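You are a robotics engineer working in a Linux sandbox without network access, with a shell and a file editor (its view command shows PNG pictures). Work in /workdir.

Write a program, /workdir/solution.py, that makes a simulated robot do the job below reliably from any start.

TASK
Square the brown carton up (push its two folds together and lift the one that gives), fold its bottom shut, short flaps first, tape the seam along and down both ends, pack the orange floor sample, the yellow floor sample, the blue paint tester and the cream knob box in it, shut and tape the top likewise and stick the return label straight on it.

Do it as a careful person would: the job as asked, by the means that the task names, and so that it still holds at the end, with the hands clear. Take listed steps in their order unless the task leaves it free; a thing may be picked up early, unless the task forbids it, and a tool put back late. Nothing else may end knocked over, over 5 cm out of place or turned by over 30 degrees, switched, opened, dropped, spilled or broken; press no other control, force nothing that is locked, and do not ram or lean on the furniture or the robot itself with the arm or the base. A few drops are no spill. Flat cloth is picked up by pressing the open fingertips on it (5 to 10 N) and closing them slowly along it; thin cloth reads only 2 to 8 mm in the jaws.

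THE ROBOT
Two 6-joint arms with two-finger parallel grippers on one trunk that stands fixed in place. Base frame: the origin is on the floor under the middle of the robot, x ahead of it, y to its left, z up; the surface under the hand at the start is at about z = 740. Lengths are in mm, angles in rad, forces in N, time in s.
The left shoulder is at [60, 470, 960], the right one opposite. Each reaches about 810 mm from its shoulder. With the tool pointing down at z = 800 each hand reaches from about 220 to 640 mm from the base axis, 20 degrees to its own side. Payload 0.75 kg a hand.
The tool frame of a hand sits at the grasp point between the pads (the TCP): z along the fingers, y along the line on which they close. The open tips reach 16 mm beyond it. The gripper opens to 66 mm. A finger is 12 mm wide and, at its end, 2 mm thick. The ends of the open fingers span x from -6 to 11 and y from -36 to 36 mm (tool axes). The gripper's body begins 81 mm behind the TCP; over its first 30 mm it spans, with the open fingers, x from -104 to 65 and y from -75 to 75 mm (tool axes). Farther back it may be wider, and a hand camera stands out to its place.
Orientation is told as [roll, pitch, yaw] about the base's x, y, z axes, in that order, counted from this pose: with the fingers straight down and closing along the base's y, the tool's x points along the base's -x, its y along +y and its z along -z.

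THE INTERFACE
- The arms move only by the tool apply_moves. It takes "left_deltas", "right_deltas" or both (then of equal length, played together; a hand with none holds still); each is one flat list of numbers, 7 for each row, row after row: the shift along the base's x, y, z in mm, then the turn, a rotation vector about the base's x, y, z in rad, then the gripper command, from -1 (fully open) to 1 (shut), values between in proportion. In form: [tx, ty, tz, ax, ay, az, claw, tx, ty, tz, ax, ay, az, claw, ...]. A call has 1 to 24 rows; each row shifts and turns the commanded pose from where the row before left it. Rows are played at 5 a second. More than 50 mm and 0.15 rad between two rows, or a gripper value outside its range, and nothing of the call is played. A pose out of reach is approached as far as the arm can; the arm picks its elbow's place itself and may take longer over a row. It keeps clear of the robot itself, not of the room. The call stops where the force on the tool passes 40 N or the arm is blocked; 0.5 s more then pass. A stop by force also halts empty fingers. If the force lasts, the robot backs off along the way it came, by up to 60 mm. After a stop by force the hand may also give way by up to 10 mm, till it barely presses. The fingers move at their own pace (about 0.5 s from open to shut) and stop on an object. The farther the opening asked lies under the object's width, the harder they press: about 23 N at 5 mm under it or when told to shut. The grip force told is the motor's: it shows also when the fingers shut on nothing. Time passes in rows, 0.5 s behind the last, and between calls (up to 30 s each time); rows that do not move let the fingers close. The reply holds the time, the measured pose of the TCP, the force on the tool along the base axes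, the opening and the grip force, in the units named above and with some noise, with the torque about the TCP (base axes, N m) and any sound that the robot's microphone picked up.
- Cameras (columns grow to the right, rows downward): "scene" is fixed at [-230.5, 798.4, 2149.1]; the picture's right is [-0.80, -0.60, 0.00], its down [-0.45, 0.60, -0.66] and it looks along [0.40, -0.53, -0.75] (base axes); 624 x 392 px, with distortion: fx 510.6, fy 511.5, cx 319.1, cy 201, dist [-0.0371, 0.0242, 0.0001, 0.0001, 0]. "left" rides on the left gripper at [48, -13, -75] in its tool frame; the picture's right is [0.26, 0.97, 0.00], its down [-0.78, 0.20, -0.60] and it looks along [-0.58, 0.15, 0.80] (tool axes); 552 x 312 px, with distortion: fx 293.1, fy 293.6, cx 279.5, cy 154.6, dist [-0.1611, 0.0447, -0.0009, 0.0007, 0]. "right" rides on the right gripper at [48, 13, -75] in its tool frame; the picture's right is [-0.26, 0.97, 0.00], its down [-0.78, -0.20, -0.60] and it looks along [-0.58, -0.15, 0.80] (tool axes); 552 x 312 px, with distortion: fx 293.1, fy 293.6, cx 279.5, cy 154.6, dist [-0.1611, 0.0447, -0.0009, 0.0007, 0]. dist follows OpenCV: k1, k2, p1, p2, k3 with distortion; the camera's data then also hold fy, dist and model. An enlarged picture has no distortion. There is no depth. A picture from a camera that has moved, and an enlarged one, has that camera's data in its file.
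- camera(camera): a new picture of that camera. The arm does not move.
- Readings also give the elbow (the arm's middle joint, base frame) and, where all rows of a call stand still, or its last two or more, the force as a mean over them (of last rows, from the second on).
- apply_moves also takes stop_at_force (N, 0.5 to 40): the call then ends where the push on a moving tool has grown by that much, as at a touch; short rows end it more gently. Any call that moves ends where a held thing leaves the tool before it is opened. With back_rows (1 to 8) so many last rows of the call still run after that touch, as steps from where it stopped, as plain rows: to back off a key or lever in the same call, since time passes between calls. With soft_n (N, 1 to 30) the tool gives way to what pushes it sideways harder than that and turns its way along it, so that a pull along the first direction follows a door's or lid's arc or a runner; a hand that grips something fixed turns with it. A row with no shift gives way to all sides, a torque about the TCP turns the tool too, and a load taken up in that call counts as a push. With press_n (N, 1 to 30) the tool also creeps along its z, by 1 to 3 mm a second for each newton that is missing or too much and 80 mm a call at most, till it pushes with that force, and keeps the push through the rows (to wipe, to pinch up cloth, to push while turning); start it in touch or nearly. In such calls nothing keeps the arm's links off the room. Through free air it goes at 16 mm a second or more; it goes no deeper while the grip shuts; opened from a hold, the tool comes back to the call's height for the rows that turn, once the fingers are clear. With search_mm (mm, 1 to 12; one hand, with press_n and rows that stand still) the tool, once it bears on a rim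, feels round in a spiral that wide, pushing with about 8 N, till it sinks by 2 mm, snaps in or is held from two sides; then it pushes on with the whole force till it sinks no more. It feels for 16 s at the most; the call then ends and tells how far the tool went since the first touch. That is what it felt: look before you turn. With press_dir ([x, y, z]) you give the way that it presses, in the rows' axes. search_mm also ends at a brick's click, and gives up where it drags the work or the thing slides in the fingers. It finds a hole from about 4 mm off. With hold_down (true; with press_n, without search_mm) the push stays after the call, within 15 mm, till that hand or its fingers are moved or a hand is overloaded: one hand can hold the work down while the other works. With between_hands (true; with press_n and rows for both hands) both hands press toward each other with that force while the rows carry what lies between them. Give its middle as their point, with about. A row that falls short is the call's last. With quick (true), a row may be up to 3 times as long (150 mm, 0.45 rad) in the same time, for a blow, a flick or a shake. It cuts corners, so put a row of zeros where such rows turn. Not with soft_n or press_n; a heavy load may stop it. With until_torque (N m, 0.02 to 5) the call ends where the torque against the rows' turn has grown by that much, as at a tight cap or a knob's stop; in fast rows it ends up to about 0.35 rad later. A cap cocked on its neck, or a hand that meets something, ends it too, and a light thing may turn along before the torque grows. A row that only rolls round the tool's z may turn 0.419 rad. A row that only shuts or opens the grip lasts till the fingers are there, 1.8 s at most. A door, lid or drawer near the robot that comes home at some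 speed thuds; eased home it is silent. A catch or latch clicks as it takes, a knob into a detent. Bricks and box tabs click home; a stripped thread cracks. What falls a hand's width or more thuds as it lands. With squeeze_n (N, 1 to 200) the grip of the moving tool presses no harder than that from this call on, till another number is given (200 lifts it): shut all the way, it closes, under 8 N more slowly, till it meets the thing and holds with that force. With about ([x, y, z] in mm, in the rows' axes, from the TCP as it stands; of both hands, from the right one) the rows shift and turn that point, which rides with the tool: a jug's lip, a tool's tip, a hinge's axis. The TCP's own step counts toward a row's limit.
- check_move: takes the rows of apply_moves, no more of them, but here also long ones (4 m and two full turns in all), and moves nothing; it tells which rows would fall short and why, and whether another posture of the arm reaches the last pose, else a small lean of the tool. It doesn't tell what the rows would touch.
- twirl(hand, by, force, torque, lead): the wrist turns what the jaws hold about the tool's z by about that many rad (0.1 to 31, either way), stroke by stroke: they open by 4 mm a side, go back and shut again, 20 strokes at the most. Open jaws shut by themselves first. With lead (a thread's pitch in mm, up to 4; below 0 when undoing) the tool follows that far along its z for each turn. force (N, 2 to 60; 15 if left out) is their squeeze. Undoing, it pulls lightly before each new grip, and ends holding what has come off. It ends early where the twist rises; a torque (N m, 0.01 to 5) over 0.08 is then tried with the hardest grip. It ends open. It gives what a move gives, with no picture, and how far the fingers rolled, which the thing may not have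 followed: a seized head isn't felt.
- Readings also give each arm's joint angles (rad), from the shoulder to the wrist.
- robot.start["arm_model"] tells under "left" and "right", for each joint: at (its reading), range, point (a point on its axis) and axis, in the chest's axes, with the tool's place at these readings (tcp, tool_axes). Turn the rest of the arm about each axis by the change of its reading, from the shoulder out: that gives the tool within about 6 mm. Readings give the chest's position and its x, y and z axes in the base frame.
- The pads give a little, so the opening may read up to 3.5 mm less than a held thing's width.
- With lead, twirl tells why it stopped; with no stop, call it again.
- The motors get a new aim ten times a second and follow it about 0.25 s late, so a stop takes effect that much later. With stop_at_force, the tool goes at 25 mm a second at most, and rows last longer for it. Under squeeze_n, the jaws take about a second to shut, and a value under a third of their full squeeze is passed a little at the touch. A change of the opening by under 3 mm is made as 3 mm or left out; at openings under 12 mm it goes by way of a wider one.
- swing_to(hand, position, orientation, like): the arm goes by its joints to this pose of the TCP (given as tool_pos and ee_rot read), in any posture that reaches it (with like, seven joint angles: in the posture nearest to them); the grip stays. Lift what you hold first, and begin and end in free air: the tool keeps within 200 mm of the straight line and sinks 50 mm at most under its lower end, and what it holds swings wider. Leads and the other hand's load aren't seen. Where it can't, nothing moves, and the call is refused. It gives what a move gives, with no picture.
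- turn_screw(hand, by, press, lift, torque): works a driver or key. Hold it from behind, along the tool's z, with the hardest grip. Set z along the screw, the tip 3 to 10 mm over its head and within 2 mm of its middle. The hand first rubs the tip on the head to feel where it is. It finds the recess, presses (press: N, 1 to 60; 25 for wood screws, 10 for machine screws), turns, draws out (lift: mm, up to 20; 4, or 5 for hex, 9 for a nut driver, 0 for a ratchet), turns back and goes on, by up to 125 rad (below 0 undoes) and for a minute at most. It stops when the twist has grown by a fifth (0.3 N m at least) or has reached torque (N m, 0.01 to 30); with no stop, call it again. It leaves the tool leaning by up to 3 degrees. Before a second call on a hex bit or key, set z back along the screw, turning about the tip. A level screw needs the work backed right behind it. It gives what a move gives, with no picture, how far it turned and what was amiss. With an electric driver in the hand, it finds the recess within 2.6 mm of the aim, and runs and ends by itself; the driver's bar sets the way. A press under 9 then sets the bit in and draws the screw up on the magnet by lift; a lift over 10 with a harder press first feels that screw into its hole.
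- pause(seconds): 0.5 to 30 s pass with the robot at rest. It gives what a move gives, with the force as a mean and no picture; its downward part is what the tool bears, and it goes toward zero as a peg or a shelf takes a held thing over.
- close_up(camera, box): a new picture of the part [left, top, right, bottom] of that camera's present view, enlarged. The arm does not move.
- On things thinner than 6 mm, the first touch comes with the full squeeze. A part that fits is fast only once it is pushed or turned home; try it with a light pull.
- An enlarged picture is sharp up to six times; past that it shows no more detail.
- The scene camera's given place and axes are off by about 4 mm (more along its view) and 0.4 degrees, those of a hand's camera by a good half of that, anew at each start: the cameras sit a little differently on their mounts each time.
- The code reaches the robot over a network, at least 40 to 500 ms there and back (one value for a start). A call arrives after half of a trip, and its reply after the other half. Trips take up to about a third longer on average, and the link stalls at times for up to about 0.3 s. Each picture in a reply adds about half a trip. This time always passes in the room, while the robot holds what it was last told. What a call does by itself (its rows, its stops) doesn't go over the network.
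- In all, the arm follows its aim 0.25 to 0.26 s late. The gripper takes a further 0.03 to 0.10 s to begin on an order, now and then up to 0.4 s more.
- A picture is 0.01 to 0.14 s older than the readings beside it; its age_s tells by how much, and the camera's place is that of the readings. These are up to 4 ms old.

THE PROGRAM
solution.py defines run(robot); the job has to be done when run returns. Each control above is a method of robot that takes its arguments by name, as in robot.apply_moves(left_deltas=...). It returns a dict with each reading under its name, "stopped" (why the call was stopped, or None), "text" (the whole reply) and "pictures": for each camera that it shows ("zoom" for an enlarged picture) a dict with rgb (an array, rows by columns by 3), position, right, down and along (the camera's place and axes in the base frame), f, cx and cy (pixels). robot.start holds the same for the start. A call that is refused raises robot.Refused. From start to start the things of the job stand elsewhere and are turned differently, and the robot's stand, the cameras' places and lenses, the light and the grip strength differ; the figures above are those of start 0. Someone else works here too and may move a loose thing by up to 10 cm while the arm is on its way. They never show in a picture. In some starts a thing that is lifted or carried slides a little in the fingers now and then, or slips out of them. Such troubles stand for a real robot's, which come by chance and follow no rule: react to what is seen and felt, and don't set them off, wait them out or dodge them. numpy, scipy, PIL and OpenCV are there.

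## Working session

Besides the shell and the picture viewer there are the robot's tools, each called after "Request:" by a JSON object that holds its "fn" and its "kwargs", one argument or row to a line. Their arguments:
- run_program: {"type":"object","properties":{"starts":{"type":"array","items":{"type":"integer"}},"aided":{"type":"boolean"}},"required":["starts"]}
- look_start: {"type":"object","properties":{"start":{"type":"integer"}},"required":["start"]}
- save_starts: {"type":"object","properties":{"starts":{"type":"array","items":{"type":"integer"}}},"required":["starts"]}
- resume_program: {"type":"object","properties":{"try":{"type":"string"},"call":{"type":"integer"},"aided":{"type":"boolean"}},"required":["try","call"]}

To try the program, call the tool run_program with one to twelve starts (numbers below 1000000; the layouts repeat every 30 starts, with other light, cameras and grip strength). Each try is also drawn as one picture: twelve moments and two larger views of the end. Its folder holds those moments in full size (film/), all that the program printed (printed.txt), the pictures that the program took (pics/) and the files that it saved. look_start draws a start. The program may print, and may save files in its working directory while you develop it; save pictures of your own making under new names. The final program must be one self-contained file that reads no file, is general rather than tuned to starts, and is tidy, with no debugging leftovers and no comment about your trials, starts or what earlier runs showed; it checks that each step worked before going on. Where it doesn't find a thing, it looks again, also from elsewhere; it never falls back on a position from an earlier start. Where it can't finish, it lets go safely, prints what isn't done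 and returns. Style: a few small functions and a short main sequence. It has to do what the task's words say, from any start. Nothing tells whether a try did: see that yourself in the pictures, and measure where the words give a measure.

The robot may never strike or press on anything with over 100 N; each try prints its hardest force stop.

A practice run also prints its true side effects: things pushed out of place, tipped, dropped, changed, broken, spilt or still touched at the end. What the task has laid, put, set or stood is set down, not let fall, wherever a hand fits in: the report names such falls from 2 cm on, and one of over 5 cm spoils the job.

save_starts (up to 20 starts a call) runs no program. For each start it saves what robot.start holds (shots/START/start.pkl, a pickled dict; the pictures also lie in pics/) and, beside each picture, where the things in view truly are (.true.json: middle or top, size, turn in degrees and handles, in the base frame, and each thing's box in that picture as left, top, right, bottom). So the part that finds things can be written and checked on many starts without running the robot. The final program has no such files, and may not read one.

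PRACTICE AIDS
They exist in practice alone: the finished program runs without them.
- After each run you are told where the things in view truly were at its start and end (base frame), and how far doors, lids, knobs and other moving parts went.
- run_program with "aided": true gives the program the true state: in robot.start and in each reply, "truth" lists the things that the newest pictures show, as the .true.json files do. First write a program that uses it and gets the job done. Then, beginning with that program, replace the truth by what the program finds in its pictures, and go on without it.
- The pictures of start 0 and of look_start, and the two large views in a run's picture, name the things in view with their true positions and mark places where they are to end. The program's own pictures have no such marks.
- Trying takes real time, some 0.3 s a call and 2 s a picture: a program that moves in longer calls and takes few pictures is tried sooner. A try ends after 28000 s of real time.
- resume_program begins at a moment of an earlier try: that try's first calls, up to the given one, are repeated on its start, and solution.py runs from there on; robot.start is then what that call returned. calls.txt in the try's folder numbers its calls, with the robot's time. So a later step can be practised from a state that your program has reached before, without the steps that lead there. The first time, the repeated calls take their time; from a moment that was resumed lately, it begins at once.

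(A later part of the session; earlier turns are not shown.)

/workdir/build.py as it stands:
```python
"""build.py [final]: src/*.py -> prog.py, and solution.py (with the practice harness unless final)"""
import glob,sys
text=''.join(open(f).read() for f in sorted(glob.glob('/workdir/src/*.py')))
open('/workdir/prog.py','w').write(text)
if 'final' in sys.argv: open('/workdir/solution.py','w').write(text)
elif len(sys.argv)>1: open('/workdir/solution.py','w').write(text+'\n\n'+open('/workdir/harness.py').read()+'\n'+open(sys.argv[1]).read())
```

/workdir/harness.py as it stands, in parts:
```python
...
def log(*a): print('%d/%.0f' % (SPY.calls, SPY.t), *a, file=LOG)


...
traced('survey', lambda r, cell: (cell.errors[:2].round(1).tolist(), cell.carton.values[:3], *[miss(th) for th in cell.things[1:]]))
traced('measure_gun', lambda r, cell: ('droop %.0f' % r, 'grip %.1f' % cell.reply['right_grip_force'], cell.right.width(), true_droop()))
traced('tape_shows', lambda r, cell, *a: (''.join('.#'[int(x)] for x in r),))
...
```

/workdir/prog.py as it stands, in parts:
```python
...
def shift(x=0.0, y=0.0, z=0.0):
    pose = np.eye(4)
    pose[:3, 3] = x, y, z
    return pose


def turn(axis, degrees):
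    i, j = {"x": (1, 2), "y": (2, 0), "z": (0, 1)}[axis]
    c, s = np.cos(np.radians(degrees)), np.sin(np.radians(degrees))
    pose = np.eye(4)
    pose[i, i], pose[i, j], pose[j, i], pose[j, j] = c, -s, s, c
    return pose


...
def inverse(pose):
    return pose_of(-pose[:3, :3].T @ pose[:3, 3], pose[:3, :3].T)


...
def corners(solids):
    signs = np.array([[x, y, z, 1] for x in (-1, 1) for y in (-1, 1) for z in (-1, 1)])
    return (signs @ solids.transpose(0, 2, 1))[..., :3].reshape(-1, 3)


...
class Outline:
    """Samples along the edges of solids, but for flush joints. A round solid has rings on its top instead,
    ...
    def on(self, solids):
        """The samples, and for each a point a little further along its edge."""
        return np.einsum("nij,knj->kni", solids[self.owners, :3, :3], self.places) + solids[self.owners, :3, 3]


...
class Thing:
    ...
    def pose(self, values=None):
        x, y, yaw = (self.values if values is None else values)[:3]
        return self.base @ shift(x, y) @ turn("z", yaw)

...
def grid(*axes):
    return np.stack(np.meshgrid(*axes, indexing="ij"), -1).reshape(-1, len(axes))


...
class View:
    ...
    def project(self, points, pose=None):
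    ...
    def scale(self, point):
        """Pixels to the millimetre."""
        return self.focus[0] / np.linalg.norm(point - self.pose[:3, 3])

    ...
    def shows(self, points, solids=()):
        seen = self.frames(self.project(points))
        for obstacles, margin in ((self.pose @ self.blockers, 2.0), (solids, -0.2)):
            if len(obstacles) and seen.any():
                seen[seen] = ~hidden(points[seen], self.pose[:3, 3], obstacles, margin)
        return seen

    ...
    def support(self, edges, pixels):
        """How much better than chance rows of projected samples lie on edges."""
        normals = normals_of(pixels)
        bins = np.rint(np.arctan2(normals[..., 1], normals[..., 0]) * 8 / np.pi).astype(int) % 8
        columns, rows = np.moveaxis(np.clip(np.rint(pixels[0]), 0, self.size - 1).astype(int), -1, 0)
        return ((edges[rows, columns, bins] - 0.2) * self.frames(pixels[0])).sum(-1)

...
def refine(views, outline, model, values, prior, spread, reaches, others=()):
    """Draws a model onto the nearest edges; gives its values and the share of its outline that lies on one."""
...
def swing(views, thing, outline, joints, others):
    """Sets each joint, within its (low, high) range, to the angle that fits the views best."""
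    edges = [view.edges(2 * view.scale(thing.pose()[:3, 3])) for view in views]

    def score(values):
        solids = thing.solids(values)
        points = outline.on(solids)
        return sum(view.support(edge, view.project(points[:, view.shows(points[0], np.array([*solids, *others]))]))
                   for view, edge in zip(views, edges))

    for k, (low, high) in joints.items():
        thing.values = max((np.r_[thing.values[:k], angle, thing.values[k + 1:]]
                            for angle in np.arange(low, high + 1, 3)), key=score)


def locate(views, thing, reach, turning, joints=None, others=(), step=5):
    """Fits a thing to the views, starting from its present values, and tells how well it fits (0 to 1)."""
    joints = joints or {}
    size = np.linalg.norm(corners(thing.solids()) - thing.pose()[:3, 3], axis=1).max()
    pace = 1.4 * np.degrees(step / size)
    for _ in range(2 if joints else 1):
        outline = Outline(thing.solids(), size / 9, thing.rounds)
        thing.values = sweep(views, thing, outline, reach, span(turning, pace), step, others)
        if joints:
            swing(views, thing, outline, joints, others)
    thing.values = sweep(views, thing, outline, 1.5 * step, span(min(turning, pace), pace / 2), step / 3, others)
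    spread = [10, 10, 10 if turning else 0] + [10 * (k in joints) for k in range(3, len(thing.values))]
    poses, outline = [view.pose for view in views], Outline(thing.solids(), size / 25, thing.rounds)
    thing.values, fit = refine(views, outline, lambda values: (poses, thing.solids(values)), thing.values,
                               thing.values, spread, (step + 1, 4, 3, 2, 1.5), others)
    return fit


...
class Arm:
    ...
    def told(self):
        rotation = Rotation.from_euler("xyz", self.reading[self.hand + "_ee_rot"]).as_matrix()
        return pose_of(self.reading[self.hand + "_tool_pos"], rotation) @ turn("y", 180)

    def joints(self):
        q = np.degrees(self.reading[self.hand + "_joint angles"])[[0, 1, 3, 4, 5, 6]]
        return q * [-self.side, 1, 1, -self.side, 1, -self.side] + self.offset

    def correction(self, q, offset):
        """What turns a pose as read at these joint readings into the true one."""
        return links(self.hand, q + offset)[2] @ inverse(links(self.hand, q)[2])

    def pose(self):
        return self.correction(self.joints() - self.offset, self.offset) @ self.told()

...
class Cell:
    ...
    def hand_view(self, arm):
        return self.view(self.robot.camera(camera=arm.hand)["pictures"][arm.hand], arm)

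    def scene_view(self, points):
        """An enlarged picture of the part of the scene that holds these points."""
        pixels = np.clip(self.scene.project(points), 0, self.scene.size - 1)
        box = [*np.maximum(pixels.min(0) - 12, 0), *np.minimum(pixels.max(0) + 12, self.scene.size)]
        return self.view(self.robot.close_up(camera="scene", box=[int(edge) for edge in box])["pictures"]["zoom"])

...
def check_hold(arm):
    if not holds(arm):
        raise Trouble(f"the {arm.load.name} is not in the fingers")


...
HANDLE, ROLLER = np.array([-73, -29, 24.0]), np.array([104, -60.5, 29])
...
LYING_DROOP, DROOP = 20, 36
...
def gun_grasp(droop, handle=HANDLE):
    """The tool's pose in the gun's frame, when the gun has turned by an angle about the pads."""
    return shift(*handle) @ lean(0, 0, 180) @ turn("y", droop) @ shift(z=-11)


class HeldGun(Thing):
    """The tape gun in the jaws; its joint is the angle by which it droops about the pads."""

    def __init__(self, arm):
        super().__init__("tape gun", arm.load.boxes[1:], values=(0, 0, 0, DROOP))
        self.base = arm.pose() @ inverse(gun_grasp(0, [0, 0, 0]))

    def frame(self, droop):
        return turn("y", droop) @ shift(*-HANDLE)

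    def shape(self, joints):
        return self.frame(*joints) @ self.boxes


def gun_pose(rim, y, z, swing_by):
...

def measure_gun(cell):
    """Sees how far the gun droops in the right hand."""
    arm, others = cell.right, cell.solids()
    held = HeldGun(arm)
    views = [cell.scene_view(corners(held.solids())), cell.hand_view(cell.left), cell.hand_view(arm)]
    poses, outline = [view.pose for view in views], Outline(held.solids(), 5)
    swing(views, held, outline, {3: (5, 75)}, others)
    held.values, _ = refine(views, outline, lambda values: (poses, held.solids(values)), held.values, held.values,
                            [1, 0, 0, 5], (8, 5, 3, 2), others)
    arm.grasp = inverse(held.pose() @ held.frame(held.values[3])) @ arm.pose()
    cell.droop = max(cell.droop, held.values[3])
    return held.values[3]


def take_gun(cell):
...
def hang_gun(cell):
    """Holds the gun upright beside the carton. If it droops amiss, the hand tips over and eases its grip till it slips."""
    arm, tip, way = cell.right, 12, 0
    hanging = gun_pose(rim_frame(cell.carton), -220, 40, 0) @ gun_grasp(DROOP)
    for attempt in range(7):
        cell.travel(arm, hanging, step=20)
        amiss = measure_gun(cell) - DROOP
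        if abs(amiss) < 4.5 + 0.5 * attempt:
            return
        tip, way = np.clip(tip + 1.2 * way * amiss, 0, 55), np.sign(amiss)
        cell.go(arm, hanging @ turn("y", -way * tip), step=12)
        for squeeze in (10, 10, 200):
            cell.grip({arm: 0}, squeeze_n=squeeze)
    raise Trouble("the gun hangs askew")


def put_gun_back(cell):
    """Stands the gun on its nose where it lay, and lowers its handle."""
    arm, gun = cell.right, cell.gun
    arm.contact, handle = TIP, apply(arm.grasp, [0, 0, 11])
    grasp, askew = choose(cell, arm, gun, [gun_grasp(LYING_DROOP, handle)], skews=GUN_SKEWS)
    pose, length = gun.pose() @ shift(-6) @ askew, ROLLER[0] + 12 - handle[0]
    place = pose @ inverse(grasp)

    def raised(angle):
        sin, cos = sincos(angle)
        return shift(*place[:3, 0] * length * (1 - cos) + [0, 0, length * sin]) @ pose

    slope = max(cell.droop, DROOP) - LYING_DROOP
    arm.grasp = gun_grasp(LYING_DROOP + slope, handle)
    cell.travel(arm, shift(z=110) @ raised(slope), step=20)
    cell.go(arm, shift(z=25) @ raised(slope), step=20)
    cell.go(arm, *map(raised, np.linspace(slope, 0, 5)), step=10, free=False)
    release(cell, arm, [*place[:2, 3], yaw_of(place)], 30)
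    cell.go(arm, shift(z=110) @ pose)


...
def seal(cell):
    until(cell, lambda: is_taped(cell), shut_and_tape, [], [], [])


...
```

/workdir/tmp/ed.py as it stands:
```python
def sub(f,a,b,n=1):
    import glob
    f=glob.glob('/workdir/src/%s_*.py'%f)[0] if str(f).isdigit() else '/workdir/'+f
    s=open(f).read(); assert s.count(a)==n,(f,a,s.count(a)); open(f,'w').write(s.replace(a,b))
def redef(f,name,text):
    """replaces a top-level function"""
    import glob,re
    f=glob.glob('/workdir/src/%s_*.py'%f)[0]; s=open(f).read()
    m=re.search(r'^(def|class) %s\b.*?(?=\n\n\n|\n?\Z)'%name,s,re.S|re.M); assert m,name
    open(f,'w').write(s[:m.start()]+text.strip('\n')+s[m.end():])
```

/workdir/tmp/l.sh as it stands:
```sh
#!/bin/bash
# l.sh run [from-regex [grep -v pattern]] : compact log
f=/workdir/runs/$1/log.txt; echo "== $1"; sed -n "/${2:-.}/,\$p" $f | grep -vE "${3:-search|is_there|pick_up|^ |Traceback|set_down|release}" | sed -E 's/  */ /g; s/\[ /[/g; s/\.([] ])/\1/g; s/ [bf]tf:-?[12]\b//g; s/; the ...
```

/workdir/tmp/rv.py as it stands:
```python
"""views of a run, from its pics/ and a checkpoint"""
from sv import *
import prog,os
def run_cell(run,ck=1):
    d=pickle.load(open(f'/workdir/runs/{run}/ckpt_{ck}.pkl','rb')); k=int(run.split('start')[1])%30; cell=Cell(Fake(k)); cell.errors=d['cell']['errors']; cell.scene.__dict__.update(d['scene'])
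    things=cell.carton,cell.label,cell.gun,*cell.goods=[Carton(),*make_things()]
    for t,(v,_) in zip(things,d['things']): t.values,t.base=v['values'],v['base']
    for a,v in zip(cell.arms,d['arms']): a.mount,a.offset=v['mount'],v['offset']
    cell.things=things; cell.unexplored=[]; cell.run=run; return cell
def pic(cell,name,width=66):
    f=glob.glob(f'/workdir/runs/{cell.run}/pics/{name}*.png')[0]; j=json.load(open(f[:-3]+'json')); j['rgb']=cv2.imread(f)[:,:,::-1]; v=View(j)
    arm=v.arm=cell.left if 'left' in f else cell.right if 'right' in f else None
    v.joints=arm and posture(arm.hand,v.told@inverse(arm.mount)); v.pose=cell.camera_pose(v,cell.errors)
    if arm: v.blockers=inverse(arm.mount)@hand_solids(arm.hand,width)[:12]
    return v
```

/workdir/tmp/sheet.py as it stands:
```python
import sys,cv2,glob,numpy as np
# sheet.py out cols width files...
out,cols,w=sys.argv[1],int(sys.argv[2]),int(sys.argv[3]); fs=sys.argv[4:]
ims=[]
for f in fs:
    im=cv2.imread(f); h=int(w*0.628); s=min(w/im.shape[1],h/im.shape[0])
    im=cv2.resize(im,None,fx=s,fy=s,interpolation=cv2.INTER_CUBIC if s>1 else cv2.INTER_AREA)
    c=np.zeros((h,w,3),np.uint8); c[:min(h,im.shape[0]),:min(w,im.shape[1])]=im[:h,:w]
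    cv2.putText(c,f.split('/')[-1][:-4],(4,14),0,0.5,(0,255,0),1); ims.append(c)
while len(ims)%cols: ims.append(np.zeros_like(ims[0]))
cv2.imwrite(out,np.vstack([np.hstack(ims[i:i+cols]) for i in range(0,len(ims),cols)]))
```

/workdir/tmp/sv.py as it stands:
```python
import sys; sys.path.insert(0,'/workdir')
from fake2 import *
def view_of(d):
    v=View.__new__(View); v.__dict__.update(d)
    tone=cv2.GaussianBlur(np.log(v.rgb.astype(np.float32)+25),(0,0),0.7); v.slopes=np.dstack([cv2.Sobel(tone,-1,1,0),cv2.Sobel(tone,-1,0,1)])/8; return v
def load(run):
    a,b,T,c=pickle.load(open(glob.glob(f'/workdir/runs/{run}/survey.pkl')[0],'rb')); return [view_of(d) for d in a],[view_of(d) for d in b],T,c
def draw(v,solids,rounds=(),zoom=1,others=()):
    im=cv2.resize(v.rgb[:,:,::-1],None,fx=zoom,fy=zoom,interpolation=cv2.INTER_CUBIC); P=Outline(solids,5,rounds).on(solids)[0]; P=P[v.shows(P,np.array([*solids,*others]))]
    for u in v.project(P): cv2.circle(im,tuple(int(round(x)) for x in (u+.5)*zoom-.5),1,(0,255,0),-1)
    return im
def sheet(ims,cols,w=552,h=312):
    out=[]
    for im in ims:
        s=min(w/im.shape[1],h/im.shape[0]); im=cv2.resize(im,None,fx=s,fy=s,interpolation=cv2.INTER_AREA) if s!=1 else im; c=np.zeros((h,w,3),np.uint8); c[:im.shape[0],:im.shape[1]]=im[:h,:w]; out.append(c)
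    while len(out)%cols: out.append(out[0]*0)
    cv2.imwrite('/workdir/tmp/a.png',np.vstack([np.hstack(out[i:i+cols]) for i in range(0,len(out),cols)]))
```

```bash
cd /workdir/tmp; cp -r ../src ../src_bak14; cat > e1.py <<'EOF'
from ed import *
redef(3,'swing','''
def best_of(views, thing, outline, trials, others):
    """Of some values for a thing, those with which its outline fits the views best."""
    edges = [view.edges(2 * view.scale(thing.pose()[:3, 3])) for view in views]

    def score(values):
        solids = thing.solids(values)
        points = outline.on(solids)
        return sum(view.support(edge, view.project(points[:, view.shows(points[0], np.array([*solids, *others]))]))
                   for view, edge in zip(views, edges))

    return max(trials, key=score)
''')
sub(3,'''        if joints:
            swing(views, thing, outline, joints, others)
''','''        for k, (low, high) in joints.items():
            trials = [np.r_[thing.values[:k], angle, thing.values[k + 1:]] for angle in range(low, high + 1, 3)]
            thing.values = best_of(views, thing, outline, trials, others)
''')
sub(3,'''"""Fits a thing to the views, starting from its present values, and tells how well it fits (0 to 1)."""''','''"""Fits a thing, with these ranges of its joints, to the views, and tells how well it fits (0 to 1)."""''')
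redef(8,'HeldGun','''
class HeldGun(Thing):
    """The tape gun in the jaws; its joints are the angle by which it droops about the pads and the way it has slid."""

    def __init__(self, arm):
        super().__init__("tape gun", arm.load.boxes[1:])
        self.base = arm.pose() @ inverse(gun_grasp(0, [0, 0, 0]))

    def frame(self, droop, slid):
        return turn("y", droop) @ shift(slid) @ shift(*-HANDLE)

    def shape(self, joints):
        return self.frame(*joints) @ self.boxes
''')
redef(8,'measure_gun','''
def measure_gun(cell):
    """Sees how far the gun droops in the right hand, and how far it has slid."""
    arm, others = cell.right, cell.solids()
    check_hold(arm)
    held = HeldGun(arm)
    views = [cell.scene_view(corners(held.solids([0, 0, 0, DROOP, 20]))), cell.hand_view(cell.left), cell.hand_view(arm)]
    poses, outline = [view.pose for view in views], Outline(held.boxes, 5)
    values = best_of(views, held, outline, grid([0], [0], [0], range(5, 76, 3), [0, *range(12, 80, 6)]), others)
    values, _ = refine(views, outline, lambda values: (poses, held.solids(values)), values, values, [1, 0, 0, 5, 0], (8, 5, 3, 2), others)
    arm.grasp = inverse(held.pose(values) @ held.frame(*values[3:])) @ arm.pose()
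    cell.droop = max(cell.droop, values[3])
    return values[3:]
''')
EOF
python3 e1.py; cd ..; python3 build.py; cat > tmp/t20.py <<'EOF'
import sys,re,time
from rv import *
for run in sys.argv[1:]:
    cell=run_cell(run,5); names=sorted(os.path.basename(f)[:-4] for f in glob.glob(f'/workdir/runs/{run}/pics/*.png'))
    trip=[(a,b,c) for a,b,c in zip(names,names[1:],names[2:]) if a.endswith('zoom') and b.endswith('left') and c.endswith('right') and int(c[:3])-int(a[:3])==2]
    logs=[l.split() for l in open(f'/workdir/runs/{run}/log.txt') if 'measure_gun' in l]
    out=[]
    for t in trip:
        views=[pic(cell,n,22) for n in t]; arm=cell.right; arm.load=cell.gun
        P=arm.correction(views[2].joints,cell.errors[1])@views[2].told@inverse(arm.mount); arm.pose=lambda P=P:P
        held=HeldGun(arm); poses,outline=[v.pose for v in views],Outline(held.boxes,5); t0=time.time()
        v=best_of(views,held,outline,grid([0],[0],[0],range(5,76,3),[0,*range(12,80,6)]),()); 
        v2,fit=refine(views,outline,lambda values:(poses,held.solids(values)),v,v,[1,0,0,5,0],(8,5,3,2),())
        v3,fit3=refine(views,outline,lambda values:(poses,held.solids(values)),v,v,[1,0,0,5,5],(8,5,3,2),())
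        out.append('%s:%.0f/%.0f(%.0f) %.2f'%(t[0][:3],v2[3],v2[4],v3[4],fit))
    print(run,'%.1fs'%(time.time()-t0),*out,'|',*[l[3]+'/'+l[-1] for l in logs],flush=True)
EOF
cd tmp; timeout 550 python3 t20.py 097_start18 097_start1 097_start2 097_start9 097_start11 097_start12
```

```text
097_start18 0.7s 354:50/66(65) 0.38 361:19/0(1) 0.44 369:52/24(23) 0.47 377:50/12(13) 0.40 647:20/0(-0) 0.39 652:17/0(0) 0.47 661:26/0(1) 0.43 669:50/24(25) 0.45 679:52/18(17) 0.50 768:20/0(1) 0.45 773:17/0(0) 0.45 781:17/0(0) 0.45 789:20/0(-1) 0.39 | 20/20 19/21 28/29 39/40 20/21 20/20 27/27 38/39 34/36 21/20 20/20 30/31 33/34
097_start1 0.7s 334:23/0(-3) 0.49 339:22/0(-1) 0.56 347:23/0(0) 0.49 355:44/0(0) 0.44 364:41/0(1) 0.43 629:20/0(-1) 0.43 634:20/0(-1) 0.63 642:25/0(1) 0.52 650:38/0(-0) 0.51 | 22/23 22/23 23/23 44/45 42/43 20/20 20/20 25/24 39/39
097_start2 0.7s 318:44/12(13) 0.36 323:71/72(72) 0.39 602:47/18(20) 0.35 607:67/30(28) 0.51 615:62/78(78) 0.40 | 36/33 36/34 44/42 42/42 39/38
097_start9 0.7s 294:21/0(-2) 0.39 300:20/0(-1) 0.47 308:23/0(-0) 0.36 316:41/0(1) 0.39 325:41/0(0) 0.35 606:20/0(-2) 0.35 611:20/0(1) 0.54 619:26/0(1) 0.41 627:38/0(2) 0.38 | 21/20 20/21 26/25 42/42 41/42 21/21 20/20 29/28 38/39
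097_start11 0.7s 378:17/0(-0) 0.28 384:17/0(0) 0.34 393:18/0(0) 0.30 401:19/0(-1) 0.25 681:50/12(12) 0.28 686:26/0(0) 0.34 694:28/0(-0) 0.31 702:41/0(1) 0.34 | 18/24 23/25 30/31 35/37 29/29 28/29 29/31 41/42
097_start12 0.7s 300:16/0(0) 0.31 305:20/0(-0) 0.34 314:53/30(30) 0.37 322:53/30(30) 0.24 594:17/0(0) 0.22 599:20/0(-1) 0.51 607:11/12(12) 0.42 615:56/30(31) 0.43 | 16/21 22/21 26/28 38/41 16/20 20/21 29/29 38/38
```

```bash
cd /workdir/tmp; P=../runs/097_start18/pics; python3 sheet.py s.jpg 3 480 $P/661_zoom.png $P/662_left.png $P/663_right.png $P/669_zoom.png $P/670_left.png $P/671_right.png; cat sv.py | head -30
```

```text
import sys; sys.path.insert(0,'/workdir')
from fake2 import *
def view_of(d):
    v=View.__new__(View); v.__dict__.update(d)
    tone=cv2.GaussianBlur(np.log(v.rgb.astype(np.float32)+25),(0,0),0.7); v.slopes=np.dstack([cv2.Sobel(tone,-1,1,0),cv2.Sobel(tone,-1,0,1)])/8; return v
def load(run):
    a,b,T,c=pickle.load(open(glob.glob(f'/workdir/runs/{run}/survey.pkl')[0],'rb')); return [view_of(d) for d in a],[view_of(d) for d in b],T,c
def draw(v,solids,rounds=(),zoom=1,others=()):
    im=cv2.resize(v.rgb[:,:,::-1],None,fx=zoom,fy=zoom,interpolation=cv2.INTER_CUBIC); P=Outline(solids,5,rounds).on(solids)[0]; P=P[v.shows(P,np.array([*solids,*others]))]
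    for u in v.project(P): cv2.circle(im,tuple(int(round(x)) for x in (u+.5)*zoom-.5),1,(0,255,0),-1)
    return im
def sheet(ims,cols,w=552,h=312):
    out=[]
    for im in ims:
        s=min(w/im.shape[1],h/im.shape[0]); im=cv2.resize(im,None,fx=s,fy=s,interpolation=cv2.INTER_AREA) if s!=1 else im; c=np.zeros((h,w,3),np.uint8); c[:im.shape[0],:im.shape[1]]=im[:h,:w]; out.append(c)
    while len(out)%cols: out.append(out[0]*0)
    cv2.imwrite('/workdir/tmp/a.png',np.vstack([np.hstack(out[i:i+cols]) for i in range(0,len(out),cols)]))
```

View /workdir/tmp/s.jpg

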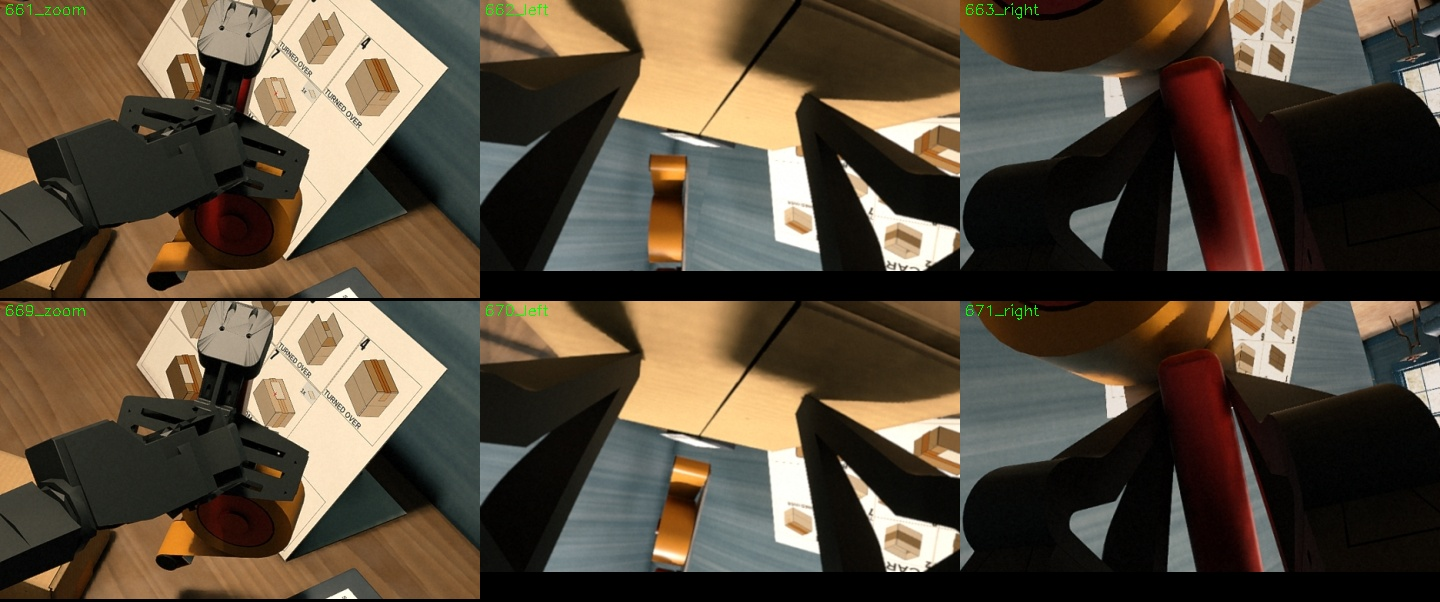

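```bash
cd /workdir/tmp; P=../runs/097_start18/pics; python3 sheet.py s.jpg 3 420 $P/679_zoom.png $P/680_left.png $P/681_right.png $P/702_zoom.png $P/710_left.png $P/712_right.png; grep -E "^6(1[3-9]|2[0-9]|3[0-9]|4[0-3]) " ../runs/097_start18/trace.txt | cut -c1-120
```

```text
614 ['start_tape:1545', 'settle:677'] r err[-1. -6. 12.] w24.8 F[-4. -2.  0.] q[ -3.  34.  93.  82.  63. -65.] | [454. -
615 ['start_tape:1545', 'settle:677'] r err[ 6. -5.  9.] w24.3 F[-2. -2.  6.] q[ -3.  36.  90.  81.  65. -64.] | [454. -
616 ['start_tape:1545', 'settle:677'] r err[ 6. -6.  8.] w24.0 F[ 7. -4. 11.] q[ -3.  37.  90.  81.  65. -64.] | [454. -
617 ['start_tape:1547', 'roll:1526'] r err[ 11. -20.  10.] w24.3 F[  9. -13.  13.] q[ -3.  35.  93.  83.  63. -66.] | [4
618 ['start_tape:1549', 'roll:1526'] r err[  8. -16.  -6.] w24.6 F[ 14. -10.   1.] q[ -3.  34.  93.  81.  63. -66.] | [4
619 ['start_tape:1552', 'roll:1526'] r err[ -6.   3. -19.] w23.5 F[ 4. -2. -3.] q[ -2.  33.  91.  74.  62. -60.] | [454.
620 ['hang_gun:1484', 'travel:718'] r err[-13.  18. -27.] w21.6 F[ 9.  2. -4.] q[ 18.   6. 100.  34.  33. -43.] | [454. 
624 ['start_tape:1545', 'settle:677'] r err[  5. -18.   8.] w21.9 F[-3. -3. -2.] q[ -4.  34.  95.  86.  61. -72.] | [454
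625 ['start_tape:1545', 'settle:677'] r err[  6. -14.   6.] w23.0 F[-1. -5.  1.] q[ -4.  36.  94.  86.  63. -70.] | [454
626 ['start_tape:1545', 'settle:677'] r err[  7. -12.   6.] w23.2 F[ 6. -8.  7.] q[ -4.  36.  93.  86.  63. -68.] | [454
627 ['start_tape:1547', 'roll:1526'] r err[0. 0. 0.] w24.3 F[ 0.  0. -1.] q[ -3.  34.  96.  88.  61. -70.] | [454. -25. 
629 ['shut_and_tape:1779', 'draw_off:1599'] r err[ 6.  1. -7.] w21.6 F[ 5.  1. -5.] q[ 15.   5. 100.  48.  33. -53.] | [
630 ['shut_and_tape:1779', 'draw_off:1600'] l err[  3. -14.  30.] w65.9 F[ 0. -0. -4.] q[-64.  26.  94.  40.  16. -49.] 
631 ['shut_and_tape:1779', 'draw_off:1601'] l err[-2. -3.  9.] w65.9 F[ 2. -5. -2.] q[-58.   4. 122.  36.  11. -41.] | [
632 ['draw_off:1602', 'travel:718'] l err[-1. -2.  6.] w65.9 F[ 2. -1. -3.] q[-24. -34. 119.   9.  76. -25.] | [454. -25
633 ['shut_and_tape:1779', 'draw_off:1603'] r err[-2. -2.  6.] w21.6 F[-6. -1. -8.] q[ 14.   2.  86.  31.  44. -39.] | [
634 ['seal:1791', 'let_go:1689'] l err[0. 0. 0.] w65.9 F[-0. -0. -3.] q[-24. -34. 119.   9.  76. -25.] | [454. -25. 792.
635 ['let_go:1690', 'grip:684'] l err[0. 0. 1.] w65.9 F[ 1.  0. -2.] q[-24. -34. 119.   9.  76. -25.] | [454. -25. 792.]
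638 ['put_gun_back:1509', 'travel:718'] r err[-2.  6. 10.] w21.6 F[ 6. -0.  1.] q[-13.  -8. 122.  10.  50. 149.] | [454.
639 ['let_go:1682', 'put_gun_back:1510'] r err[ 0. -6. -1.] w21.9 F[-0.  0.  4.] q[-14.   3. 131.  17.  28. 143.] | [454
640 ['let_go:1682', 'put_gun_back:1511'] r err[-1. -1.  1.] w21.6 F[-1. -1.  2.] q[-15.  17. 136.  43.  12. 114.] | [454
641 ['release:1294', 'grip:684'] r err[-5.  0. -3.] w47.8 F[-0. -1.  1.] q[-15.  17. 137.  45.  11. 112.] | [454. -25. 7
642 ['let_go:1682', 'put_gun_back:1513'] r err[-4.  0. -4.] w47.8 F[ 0. -0. -4.] q[-15.  -2. 132.  15.  33. 144.] | [454
```

View /workdir/tmp/s.jpg

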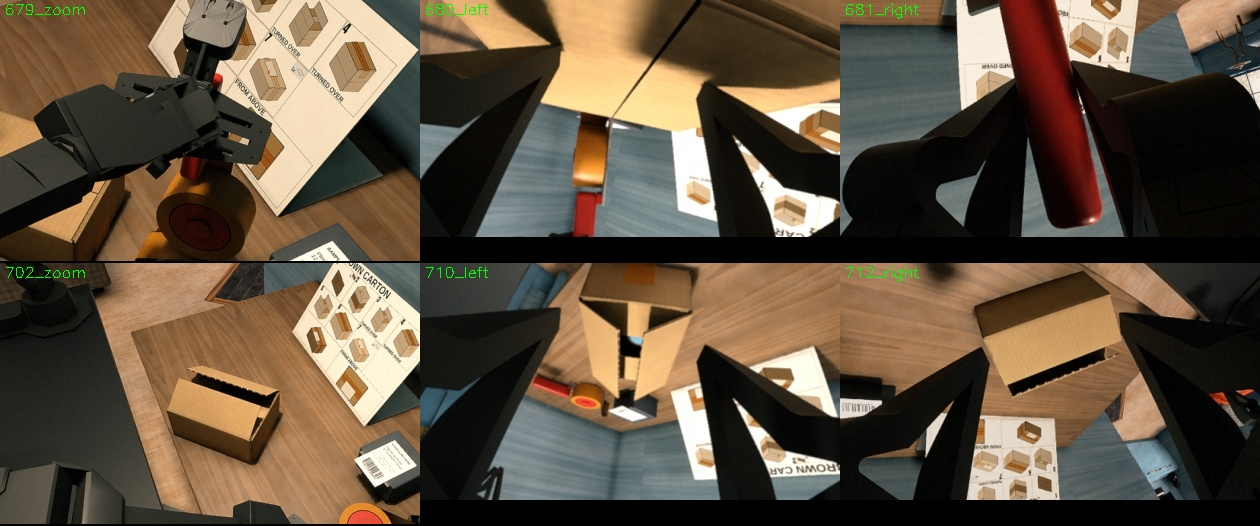

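```bash
cd /workdir/tmp; cat > t20.py <<'EOF'
import sys,re,time
from rv import *
def triples(run):
    cell=run_cell(run,5); names=sorted(os.path.basename(f)[:-4] for f in glob.glob(f'/workdir/runs/{run}/pics/*.png'))
    trip=[(a,b,c) for a,b,c in zip(names,names[1:],names[2:]) if a.endswith('zoom') and b.endswith('left') and c.endswith('right') and int(c[:3])-int(a[:3])==2]
    logs=[l.split() for l in open(f'/workdir/runs/{run}/log.txt') if 'measure_gun' in l]
    if len(logs)!=len(trip): logs=[['?']*5]*len(trip)
    for t,l in zip(trip,logs):
        views=[pic(cell,n,22) for n in t]; arm=cell.right; arm.load=cell.gun
        S=[a.solids(v.joints+a.offset,w) for a,v,w in zip(cell.arms,views[1:],(66,22))]
        for v in views: v.blockers=inverse(v.pose)@np.concatenate([s[:12 if a is v.arm else None] for a,s in zip(cell.arms,S)])
        P=arm.correction(views[2].joints,cell.errors[1])@views[2].told@inverse(arm.mount); arm.pose=lambda P=P:P
        yield t,l,cell,views
if __name__=='__main__':
  for run in sys.argv[1:]:
    out=[]
    for t,l,cell,views in triples(run):
        held=HeldGun(cell.right); poses,outline=[v.pose for v in views],Outline(held.boxes,5); t0=time.time()
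        v=best_of(views,held,outline,grid([0],[0],[0],range(5,76,3),[0,*range(12,80,6)]),()); 
        v2,fit=refine(views,outline,lambda values:(poses,held.solids(values)),v,v,[1,0,0,5,0],(8,5,3,2),())
        out.append('%s:%.0f/%.0f(%s/%s)'%(t[0][:3],v2[3],v2[4],l[3],l[-1]))
    print(run,'%.1fs'%(time.time()-t0),*out,flush=True)
EOF
timeout 550 python3 t20.py 097_start18 097_start1 097_start2 097_start9 097_start11 097_start12; grep -n "class HeldGun" -A12 ../src_bak14/8_tape.py | head -5
```

```text
097_start18 1.4s 354:20/0(20/20) 361:19/0(19/21) 369:28/0(28/29) 377:38/0(39/40) 647:20/0(20/21) 652:20/0(20/20) 661:26/0(27/27) 669:38/24(38/39) 679:35/72(34/36) 768:20/0(21/20) 773:19/0(20/20) 781:30/0(30/31) 789:32/0(33/34)
097_start1 1.4s 334:23/0(22/23) 339:22/0(22/23) 347:23/0(23/23) 355:44/0(44/45) 364:41/24(42/43) 629:20/0(20/20) 634:20/0(20/20) 642:25/0(25/24) 650:39/0(39/39)
097_start2 1.3s 318:36/0(36/33) 323:35/0(36/34) 602:44/0(44/42) 607:42/0(42/42) 615:38/12(39/38)
097_start9 1.2s 294:21/0(21/20) 300:20/0(20/21) 308:26/0(26/25) 316:41/24(42/42) 325:41/24(41/42) 606:21/0(21/21) 611:20/0(20/20) 619:29/18(29/28) 627:38/24(38/39)
097_start11 1.4s 378:17/0(18/24) 384:23/0(23/25) 393:29/0(30/31) 401:35/24(35/37) 681:29/0(29/29) 686:28/0(28/29) 694:29/0(29/31) 702:40/30(41/42)
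097_start12 1.1s 300:16/0(16/21) 305:22/0(22/21) 314:26/0(26/28) 322:38/30(38/41) 594:21/0(16/20) 599:20/0(20/21) 607:29/18(29/29) 615:37/30(38/38)
16:class HeldGun(Thing):
17-    """The tape gun in the jaws; its joint is the angle by which it droops about the pads."""
18-
19-    def __init__(self, arm):
20-        super().__init__("tape gun", arm.load.boxes[1:], values=(0, 0, 0, DROOP))
```

```bash
cd /workdir/tmp; cat > t21.py <<'EOF'
from t20 import *
for run in sys.argv[1:]:
    out=[]
    for t,l,cell,views in triples(run):
        held=HeldGun(cell.right); poses,outline=[v.pose for v in views],Outline(held.boxes,5); t0=time.time()
        v=best_of(views,held,outline,grid([0],[0],[0],range(5,76,3),[0]),()); 
        v2,fit=refine(views,outline,lambda values:(poses,held.solids(values)),v,v,[1,0,0,5,0],(8,5,3,2),())
        held.boxes=cell.gun.boxes; o=Outline(held.boxes,5,cell.gun.rounds)
        v3=best_of(views,held,o,grid([0],[0],[0],[v2[3]],range(-9,90,3)),())
        v4=best_of(views,held,o,grid([0],[0],[0],range(5,76,3),range(-8,90,4)),())
        v5,fit=refine(views,o,lambda values:(poses,held.solids(values)),v4,v4,[1,0,0,5,5],(8,5,3,2),())
        out.append('%s:%.0f/%.0f %.0f/%.0f(%s)'%(t[0][:3],v2[3],v3[4],v5[3],v5[4],l[-1]))
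    print(run,*out,flush=True)
EOF
(timeout 550 python3 t21.py 097_start18 097_start1 097_start2 097_start9 &  timeout 550 python3 t21.py 097_start11 097_start12 097_start13 097_start14 097_start16; wait)
```

```text
097_start11 378:17/0 18/-0(24) 384:23/-3 20/-1(25) 393:29/-3 29/1(31) 401:35/0 36/-0(37) 681:29/-3 29/-3(29) 686:28/3 26/1(29) 694:29/3 29/3(31) 702:41/6 41/2(42)
097_start18 354:20/0 21/1(20) 361:19/0 18/1(21) 369:28/3 29/3(29) 377:38/3 39/2(40) 647:20/0 21/-0(21) 652:20/0 19/0(20) 661:26/0 26/-0(27) 669:38/0 38/-2(39) 679:34/60 35/59(36) 768:20/0 20/1(20) 773:19/0 19/2(20) 781:30/3 30/0(31) 789:32/3 32/3(34)
097_start12 300:16/3 15/3(21) 305:22/0 44/91(21) 314:26/3 27/1(28) 322:38/9 40/11(41) 594:21/0 16/5(20) 599:20/87 50/84(21) 607:29/3 47/87(29) 615:37/3 37/4(38)
097_start13 319:56/0 56/0(55) 324:54/3 53/4(56) 333:39/3 39/3(40) 596:56/0 56/-1(55) 601:54/0 54/2(55) 609:42/3 42/3(44) 617:36/3 36/3(38)
097_start1 334:23/-3 24/-1(23) 339:22/0 22/-1(23) 347:23/0 22/-1(23) 355:44/3 44/1(45) 364:41/3 41/4(43) 629:20/-3 21/0(20) 634:20/0 20/-1(20) 642:25/0 25/1(24) 650:39/0 39/1(39)
097_start2 318:36/-3 38/0(33) 323:35/0 35/2(34) 602:44/3 45/2(42) 607:42/3 43/5(42) 615:39/12 38/14(38)
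097_start14 286:23/0 23/1(22) 291:20/3 44/87(22) 299:29/3 28/4(30) 308:36/3 36/2(38) 572:23/0 23/2(21) 577:19/3 20/3(22) 585:28/3 53/88(30) 594:35/3 35/3(37)
097_start9 294:21/-3 21/-1(20) 300:20/-3 20/-1(21) 308:26/-3 50/89(25) 316:41/-3 41/1(42) 325:41/-3 41/-0(42) 606:21/-3 21/-1(21) 611:20/87 49/79(20) 619:29/0 47/84(28) 627:38/3 38/3(39)
097_start16 309:23/-3 22/-2(?) 317:24/-3 23/-2(?) 325:47/-3 46/2(?) 334:46/0 46/3(?) 342:33/0 33/-1(?) 608:21/-3 22/-0(?) 613:20/0 20/1(?) 621:24/-3 25/-4(?) 629:44/0 44/1(?) 637:44/0 44/1(?) 645:35/6 37/5(?)
```

```bash
cd /workdir/tmp; cat > t22.py <<'EOF'
from t20 import *
ims=[]
for run,key in (('097_start2','607'),('097_start2','615'),('097_start12','322'),('097_start12','599')):
    for t,l,cell,views in triples(run):
        if t[0][:3]!=key: continue
        held=HeldGun(cell.right); poses,outline=[v.pose for v in views],Outline(held.boxes,5)
        v=best_of(views,held,outline,grid([0],[0],[0],range(5,76,3),[0]),()); 
        v2,fit=refine(views,outline,lambda values:(poses,held.solids(values)),v,v,[1,0,0,5,0],(8,5,3,2),())
        held.boxes=cell.gun.boxes
        ims+=[draw(w,held.solids(v2),cell.gun.rounds) for w in (views[0],views[2])]
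sheet(ims,4,400,250)
EOF
timeout 300 python3 t22.py; ../tmp/l.sh 097_start2 "checkpoint 9" | head -24 | cut -c1-100
```

```text
== 097_start2
499/1039 == checkpoint 9 after fold the short top flaps o[55 2 17]/-1/0 y[6 4 17]/-1/0 k[-54 10 26]/
520/1084 fold_long_flaps l err[-5 2 -2] w66 r err[3 1 1] w28 | [454 -31 792] -50.0/90 bbf:90 btf:90 
528/1100 watch_carton fit 0.85 [391 -82 40 88 90 98 90 98] | [454 -31 792] -50.0/90 bbf:90 btf:90 fb
548/1136 measure_gun droop 44 grip 32.7 21.7 true 42
553/1146 measure_gun droop 42 grip 32.8 21.7 true 42
561/1153 measure_gun droop 39 grip 32.6 21.7 true 38
564/1160 roll [-125 -23] read [-2 -132 -27] [4 -13 -7] w21.8 rip
565/1161 roll [-125 -5] read [-3 -127 -15] [1 -7 -9] w22.6 rip
566/1162 roll [-125 15] read [-2 -127 4] [1 -7 -9] w22.6
567/1166 roll [-124 28] read [2 -123 28] [5 -5 -6] w21.8 rip
568/1170 roll [-102 28] read [-1 -93 28] [7 -3 -3] w21.7
569/1172 roll [-102 19] read [0 -100 25] [3 -4 10] w21.8 rip
570/1177 roll [15 19] read [3 11 27] [-3 -3 10] w21.8 rip, rip, rip
573/1186 roll [85 19] read [2 78 28] [-3 -3 11] w21.7 rip, rip, rip
576/1191 roll [106 19] read [0 94 25] [-4 -4 8] w21.9
577/1194 roll [124 19] read [-3 108 21] [-4 -6 5] w22.1 rip
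578/1197 roll [141 3] read [-1 138 3] [-7 -9 -4] w21.7
579/1198 roll [141 -0] read [-1 137 1] [-0 0 -2] w21.7
580/1199 roll [133 -2] read [-3 129 -9] [8 16 -5] w22.1 rip
581/1201 roll [130 -20] read [-1 127 -25] [-4 -1 -4] w22.3 rip
582/1202 roll [127 -24] read [-0 126 -28] [5 9 -5] w22.4
583/1202 end_tape l err[2 4 2] w0 r err[-1 0 -6] w22 | [454 -31 792] -51.0/90 bbf:90 btf:90 fbf:90 f
585/1209 ~ heard: snap ['draw_off:1599', 'play:655']
```

View /workdir/tmp/a.png

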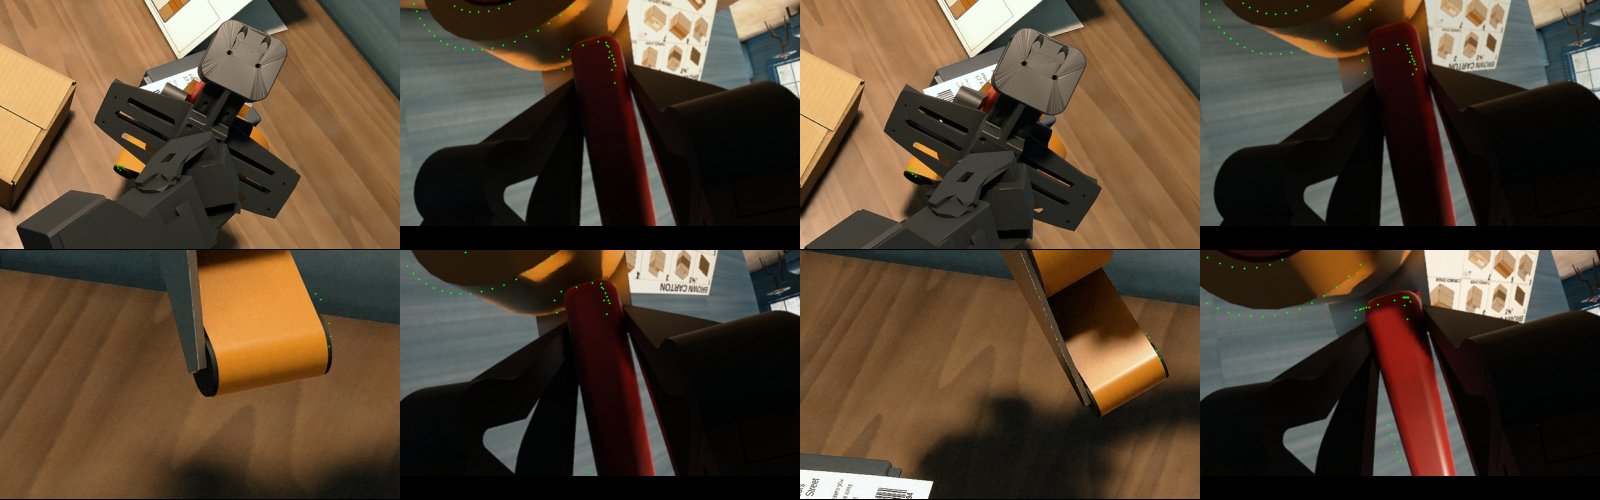

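```bash
cd /workdir/tmp; cat > e2.py <<'EOF'
from ed import *
redef(8,'measure_gun','''
def measure_gun(cell):
    """Sees how far the gun droops in the right hand, and how far it has slid."""
    arm, others = cell.right, cell.solids()
    check_hold(arm)
    held = HeldGun(arm)
    views = [cell.scene_view(corners(held.solids([0, 0, 0, DROOP, 0]))), cell.hand_view(cell.left), cell.hand_view(arm)]
    poses, sides, rings = [view.pose for view in views], Outline(held.boxes, 5), Outline(held.boxes, 5, {0: [0.7, 1], 1: [1]})
    values = best_of(views, held, sides, grid([0], [0], [0], range(5, 76, 3), [0]), others)
    values, _ = refine(views, sides, lambda values: (poses, held.solids(values)), values, values, [1, 0, 0, 5, 0], (8, 5, 3, 2), others)
    values = best_of(views, held, rings, [np.r_[values[:4], slid] for slid in (0, *range(9, 73, 3))], others)
    arm.grasp = inverse(held.pose(values) @ held.frame(*values[3:])) @ arm.pose()
    cell.droop = max(cell.droop, values[3])
    return values[3:]
''')
sub(8,'''        amiss = measure_gun(cell) - DROOP
        if abs(amiss) < 4.5 + 0.5 * attempt:
''','''        amiss, slid = measure_gun(cell) - [DROOP, 0]
        if slid > 18:
            break
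        if abs(amiss) < 4.5 + 0.5 * attempt:
''')
sub(8,'''    arm, gun = cell.right, cell.gun
    arm.contact, handle''','''    arm, gun = cell.right, cell.gun
    measure_gun(cell)
    arm.contact, handle''')
sub(9,'''shut_and_tape, [], [], [])''','''shut_and_tape, *[[]] * 5)''')
sub('harness.py',"""('droop %.0f' % r, 'grip""","""('droop %.0f slid %.0f' % tuple(r), 'grip""")
EOF
python3 e2.py; cd ..; python3 build.py; cat > tmp/t21.py <<'EOF'
from t20 import *
for run in sys.argv[1:]:
    out=[]
    for t,l,cell,views in triples(run):
        it=iter(views); cell.scene_view=cell.hand_view=lambda *a:next(it); prog.check_hold=lambda a:0; cell.things=[]
        out.append('%s:%.0f/%.0f(%s)'%(t[0][:3],*prog.measure_gun(cell),l[-1]))
    print(run,*out,flush=True)
EOF
cd tmp; (timeout 550 python3 t21.py 097_start18 097_start1 097_start2 097_start9 096_start4 096_start5 096_start6 &  timeout 550 python3 t21.py 097_start11 097_start12 097_start13 097_start14 097_start16 096_start8 096_start10; wait) 2>&1 | cut -c1-200; ./l.sh 097_start0 . XXX | tail -22 | cut -c1-140
```

```text
097_start11 378:17/0(24) 384:23/0(25) 393:29/0(31) 401:35/0(37) 681:29/0(29) 686:28/0(29) 694:29/0(31) 702:41/9(42)
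097_start18 354:20/0(20) 361:19/0(21) 369:28/0(29) 377:38/0(40) 647:20/0(21) 652:20/0(20) 661:26/0(27) 669:38/0(39) 679:34/60(36) 768:20/0(20) 773:19/0(20) 781:30/0(31) 789:32/0(34)
097_start12 300:16/0(21) 305:22/0(21) 314:26/0(28) 322:38/12(41) 594:21/0(20) 599:20/0(21) 607:29/0(29) 615:37/15(38)
097_start1 334:23/0(23) 339:22/0(23) 347:23/0(23) 355:44/0(45) 364:41/0(43) 629:20/0(20) 634:20/0(20) 642:25/0(24) 650:39/0(39)
097_start13 319:56/0(55) 324:54/0(56) 333:39/0(40) 596:56/0(55) 601:54/0(55) 609:42/0(44) 617:36/0(38)
097_start2 318:36/0(33) 323:35/0(34) 602:44/0(42) 607:42/0(42) 615:39/12(38)
097_start14 286:23/0(22) 291:20/0(22) 299:29/0(30) 308:36/15(38) 572:23/0(21) 577:19/0(22) 585:28/0(30) 594:35/0(37)
097_start9 294:21/0(20) 300:20/0(21) 308:26/0(25) 316:41/0(42) 325:41/0(42) 606:21/0(21) 611:20/0(20) 619:29/0(28) 627:38/0(39)
097_start16 309:23/0(?) 317:24/0(?) 325:47/0(?) 334:46/0(?) 342:33/0(?) 608:21/0(?) 613:20/0(?) 621:24/0(?) 629:44/0(?) 637:44/0(?) 645:35/0(?)
096_start4 285:23/0(21) 291:21/0(22) 299:27/0(27) 307:42/0(42) 316:42/0(42) 636:20/0(20) 641:30/0(30) 649:30/0(30) 657:33/0(33)
Traceback (most recent call last):
  File "/workdir/tmp/t21.py", line 4, in <module>
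    for t,l,cell,views in triples(run):
                          ~~~~~~~^^^^^
  File "/workdir/tmp/t20.py", line 4, in triples
    cell=run_cell(run,5); names=sorted(os.path.basename(f)[:-4] for f in glob.glob(f'/workdir/runs/{run}/pics/*.png'))
  File "/workdir/tmp/rv.py", line 5, in run_cell
    d=pickle.load(open(f'/workdir/runs/{run}/ckpt_{ck}.pkl','rb')); k=int(run.split('start')[1])%30; cell=Cell(Fake(k)); cell.errors=d['cell']['errors']; cell.scene.__dict__.update(d['scene'])
                  ~~~~^^^^^^^^^^^^^^^^^^^^^^^^^^^^^^^^^^^^^^^^^^^
FileNotFoundError: [Errno 2] No such file or directory: '/workdir/runs/096_start5/ckpt_5.pkl'
096_start8 357:24/0(21) 363:21/0(22) 371:32/12(33) 637:20/0(20) 642:21/0(21) 650:31/0(31)
096_start10 320:35/0(32) 326:32/18(32) 588:35/0(33) 593:32/15(33) 677:27/0(26) 682:26/0(26) 690:31/15(31) 772:33/0(33) 777:32/18(32)
325/786 is_there paint tester fit 0.87 [694 -81 0] miss [-2 -0 0]
325/786 draw_near TROUBLE the paint tester cannot be reached
333/803 let_go
335/808 search paint tester [694 -80 0] miss [-2 1 0]
341/824 is_there paint tester fit 0.86 [694 -81 0] miss [-2 0 0]
341/824 draw_near TROUBLE the paint tester cannot be reached
349/841 let_go
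351/846 search paint tester [694 -81 0] miss [-2 0 0]
357/862 is_there paint tester fit 0.88 [694 -81 0] miss [-2 -0 0]
357/862 draw_near TROUBLE the paint tester cannot be reached
365/879 let_go
367/885 search paint tester [694 -81 0] miss [-2 -0 0]
373/901 is_there paint tester fit 0.89 [694 -81 0] miss [-2 0 0]
373/901 draw_near TROUBLE the paint tester cannot be reached
381/917 let_go
383/923 search paint tester [694 -80 0] miss [-2 1 0]
389/939 is_there paint tester fit 0.91 [694 -81 0] miss [-2 0 0]
389/939 draw_near TROUBLE the paint tester cannot be reached
397/955 let_go
399/961 search paint tester [694 -80 0] miss [-2 1 0]
402/970 STOP in lay the goods ready Trouble('the goods could not be laid ready') 
410/980 let_go
```

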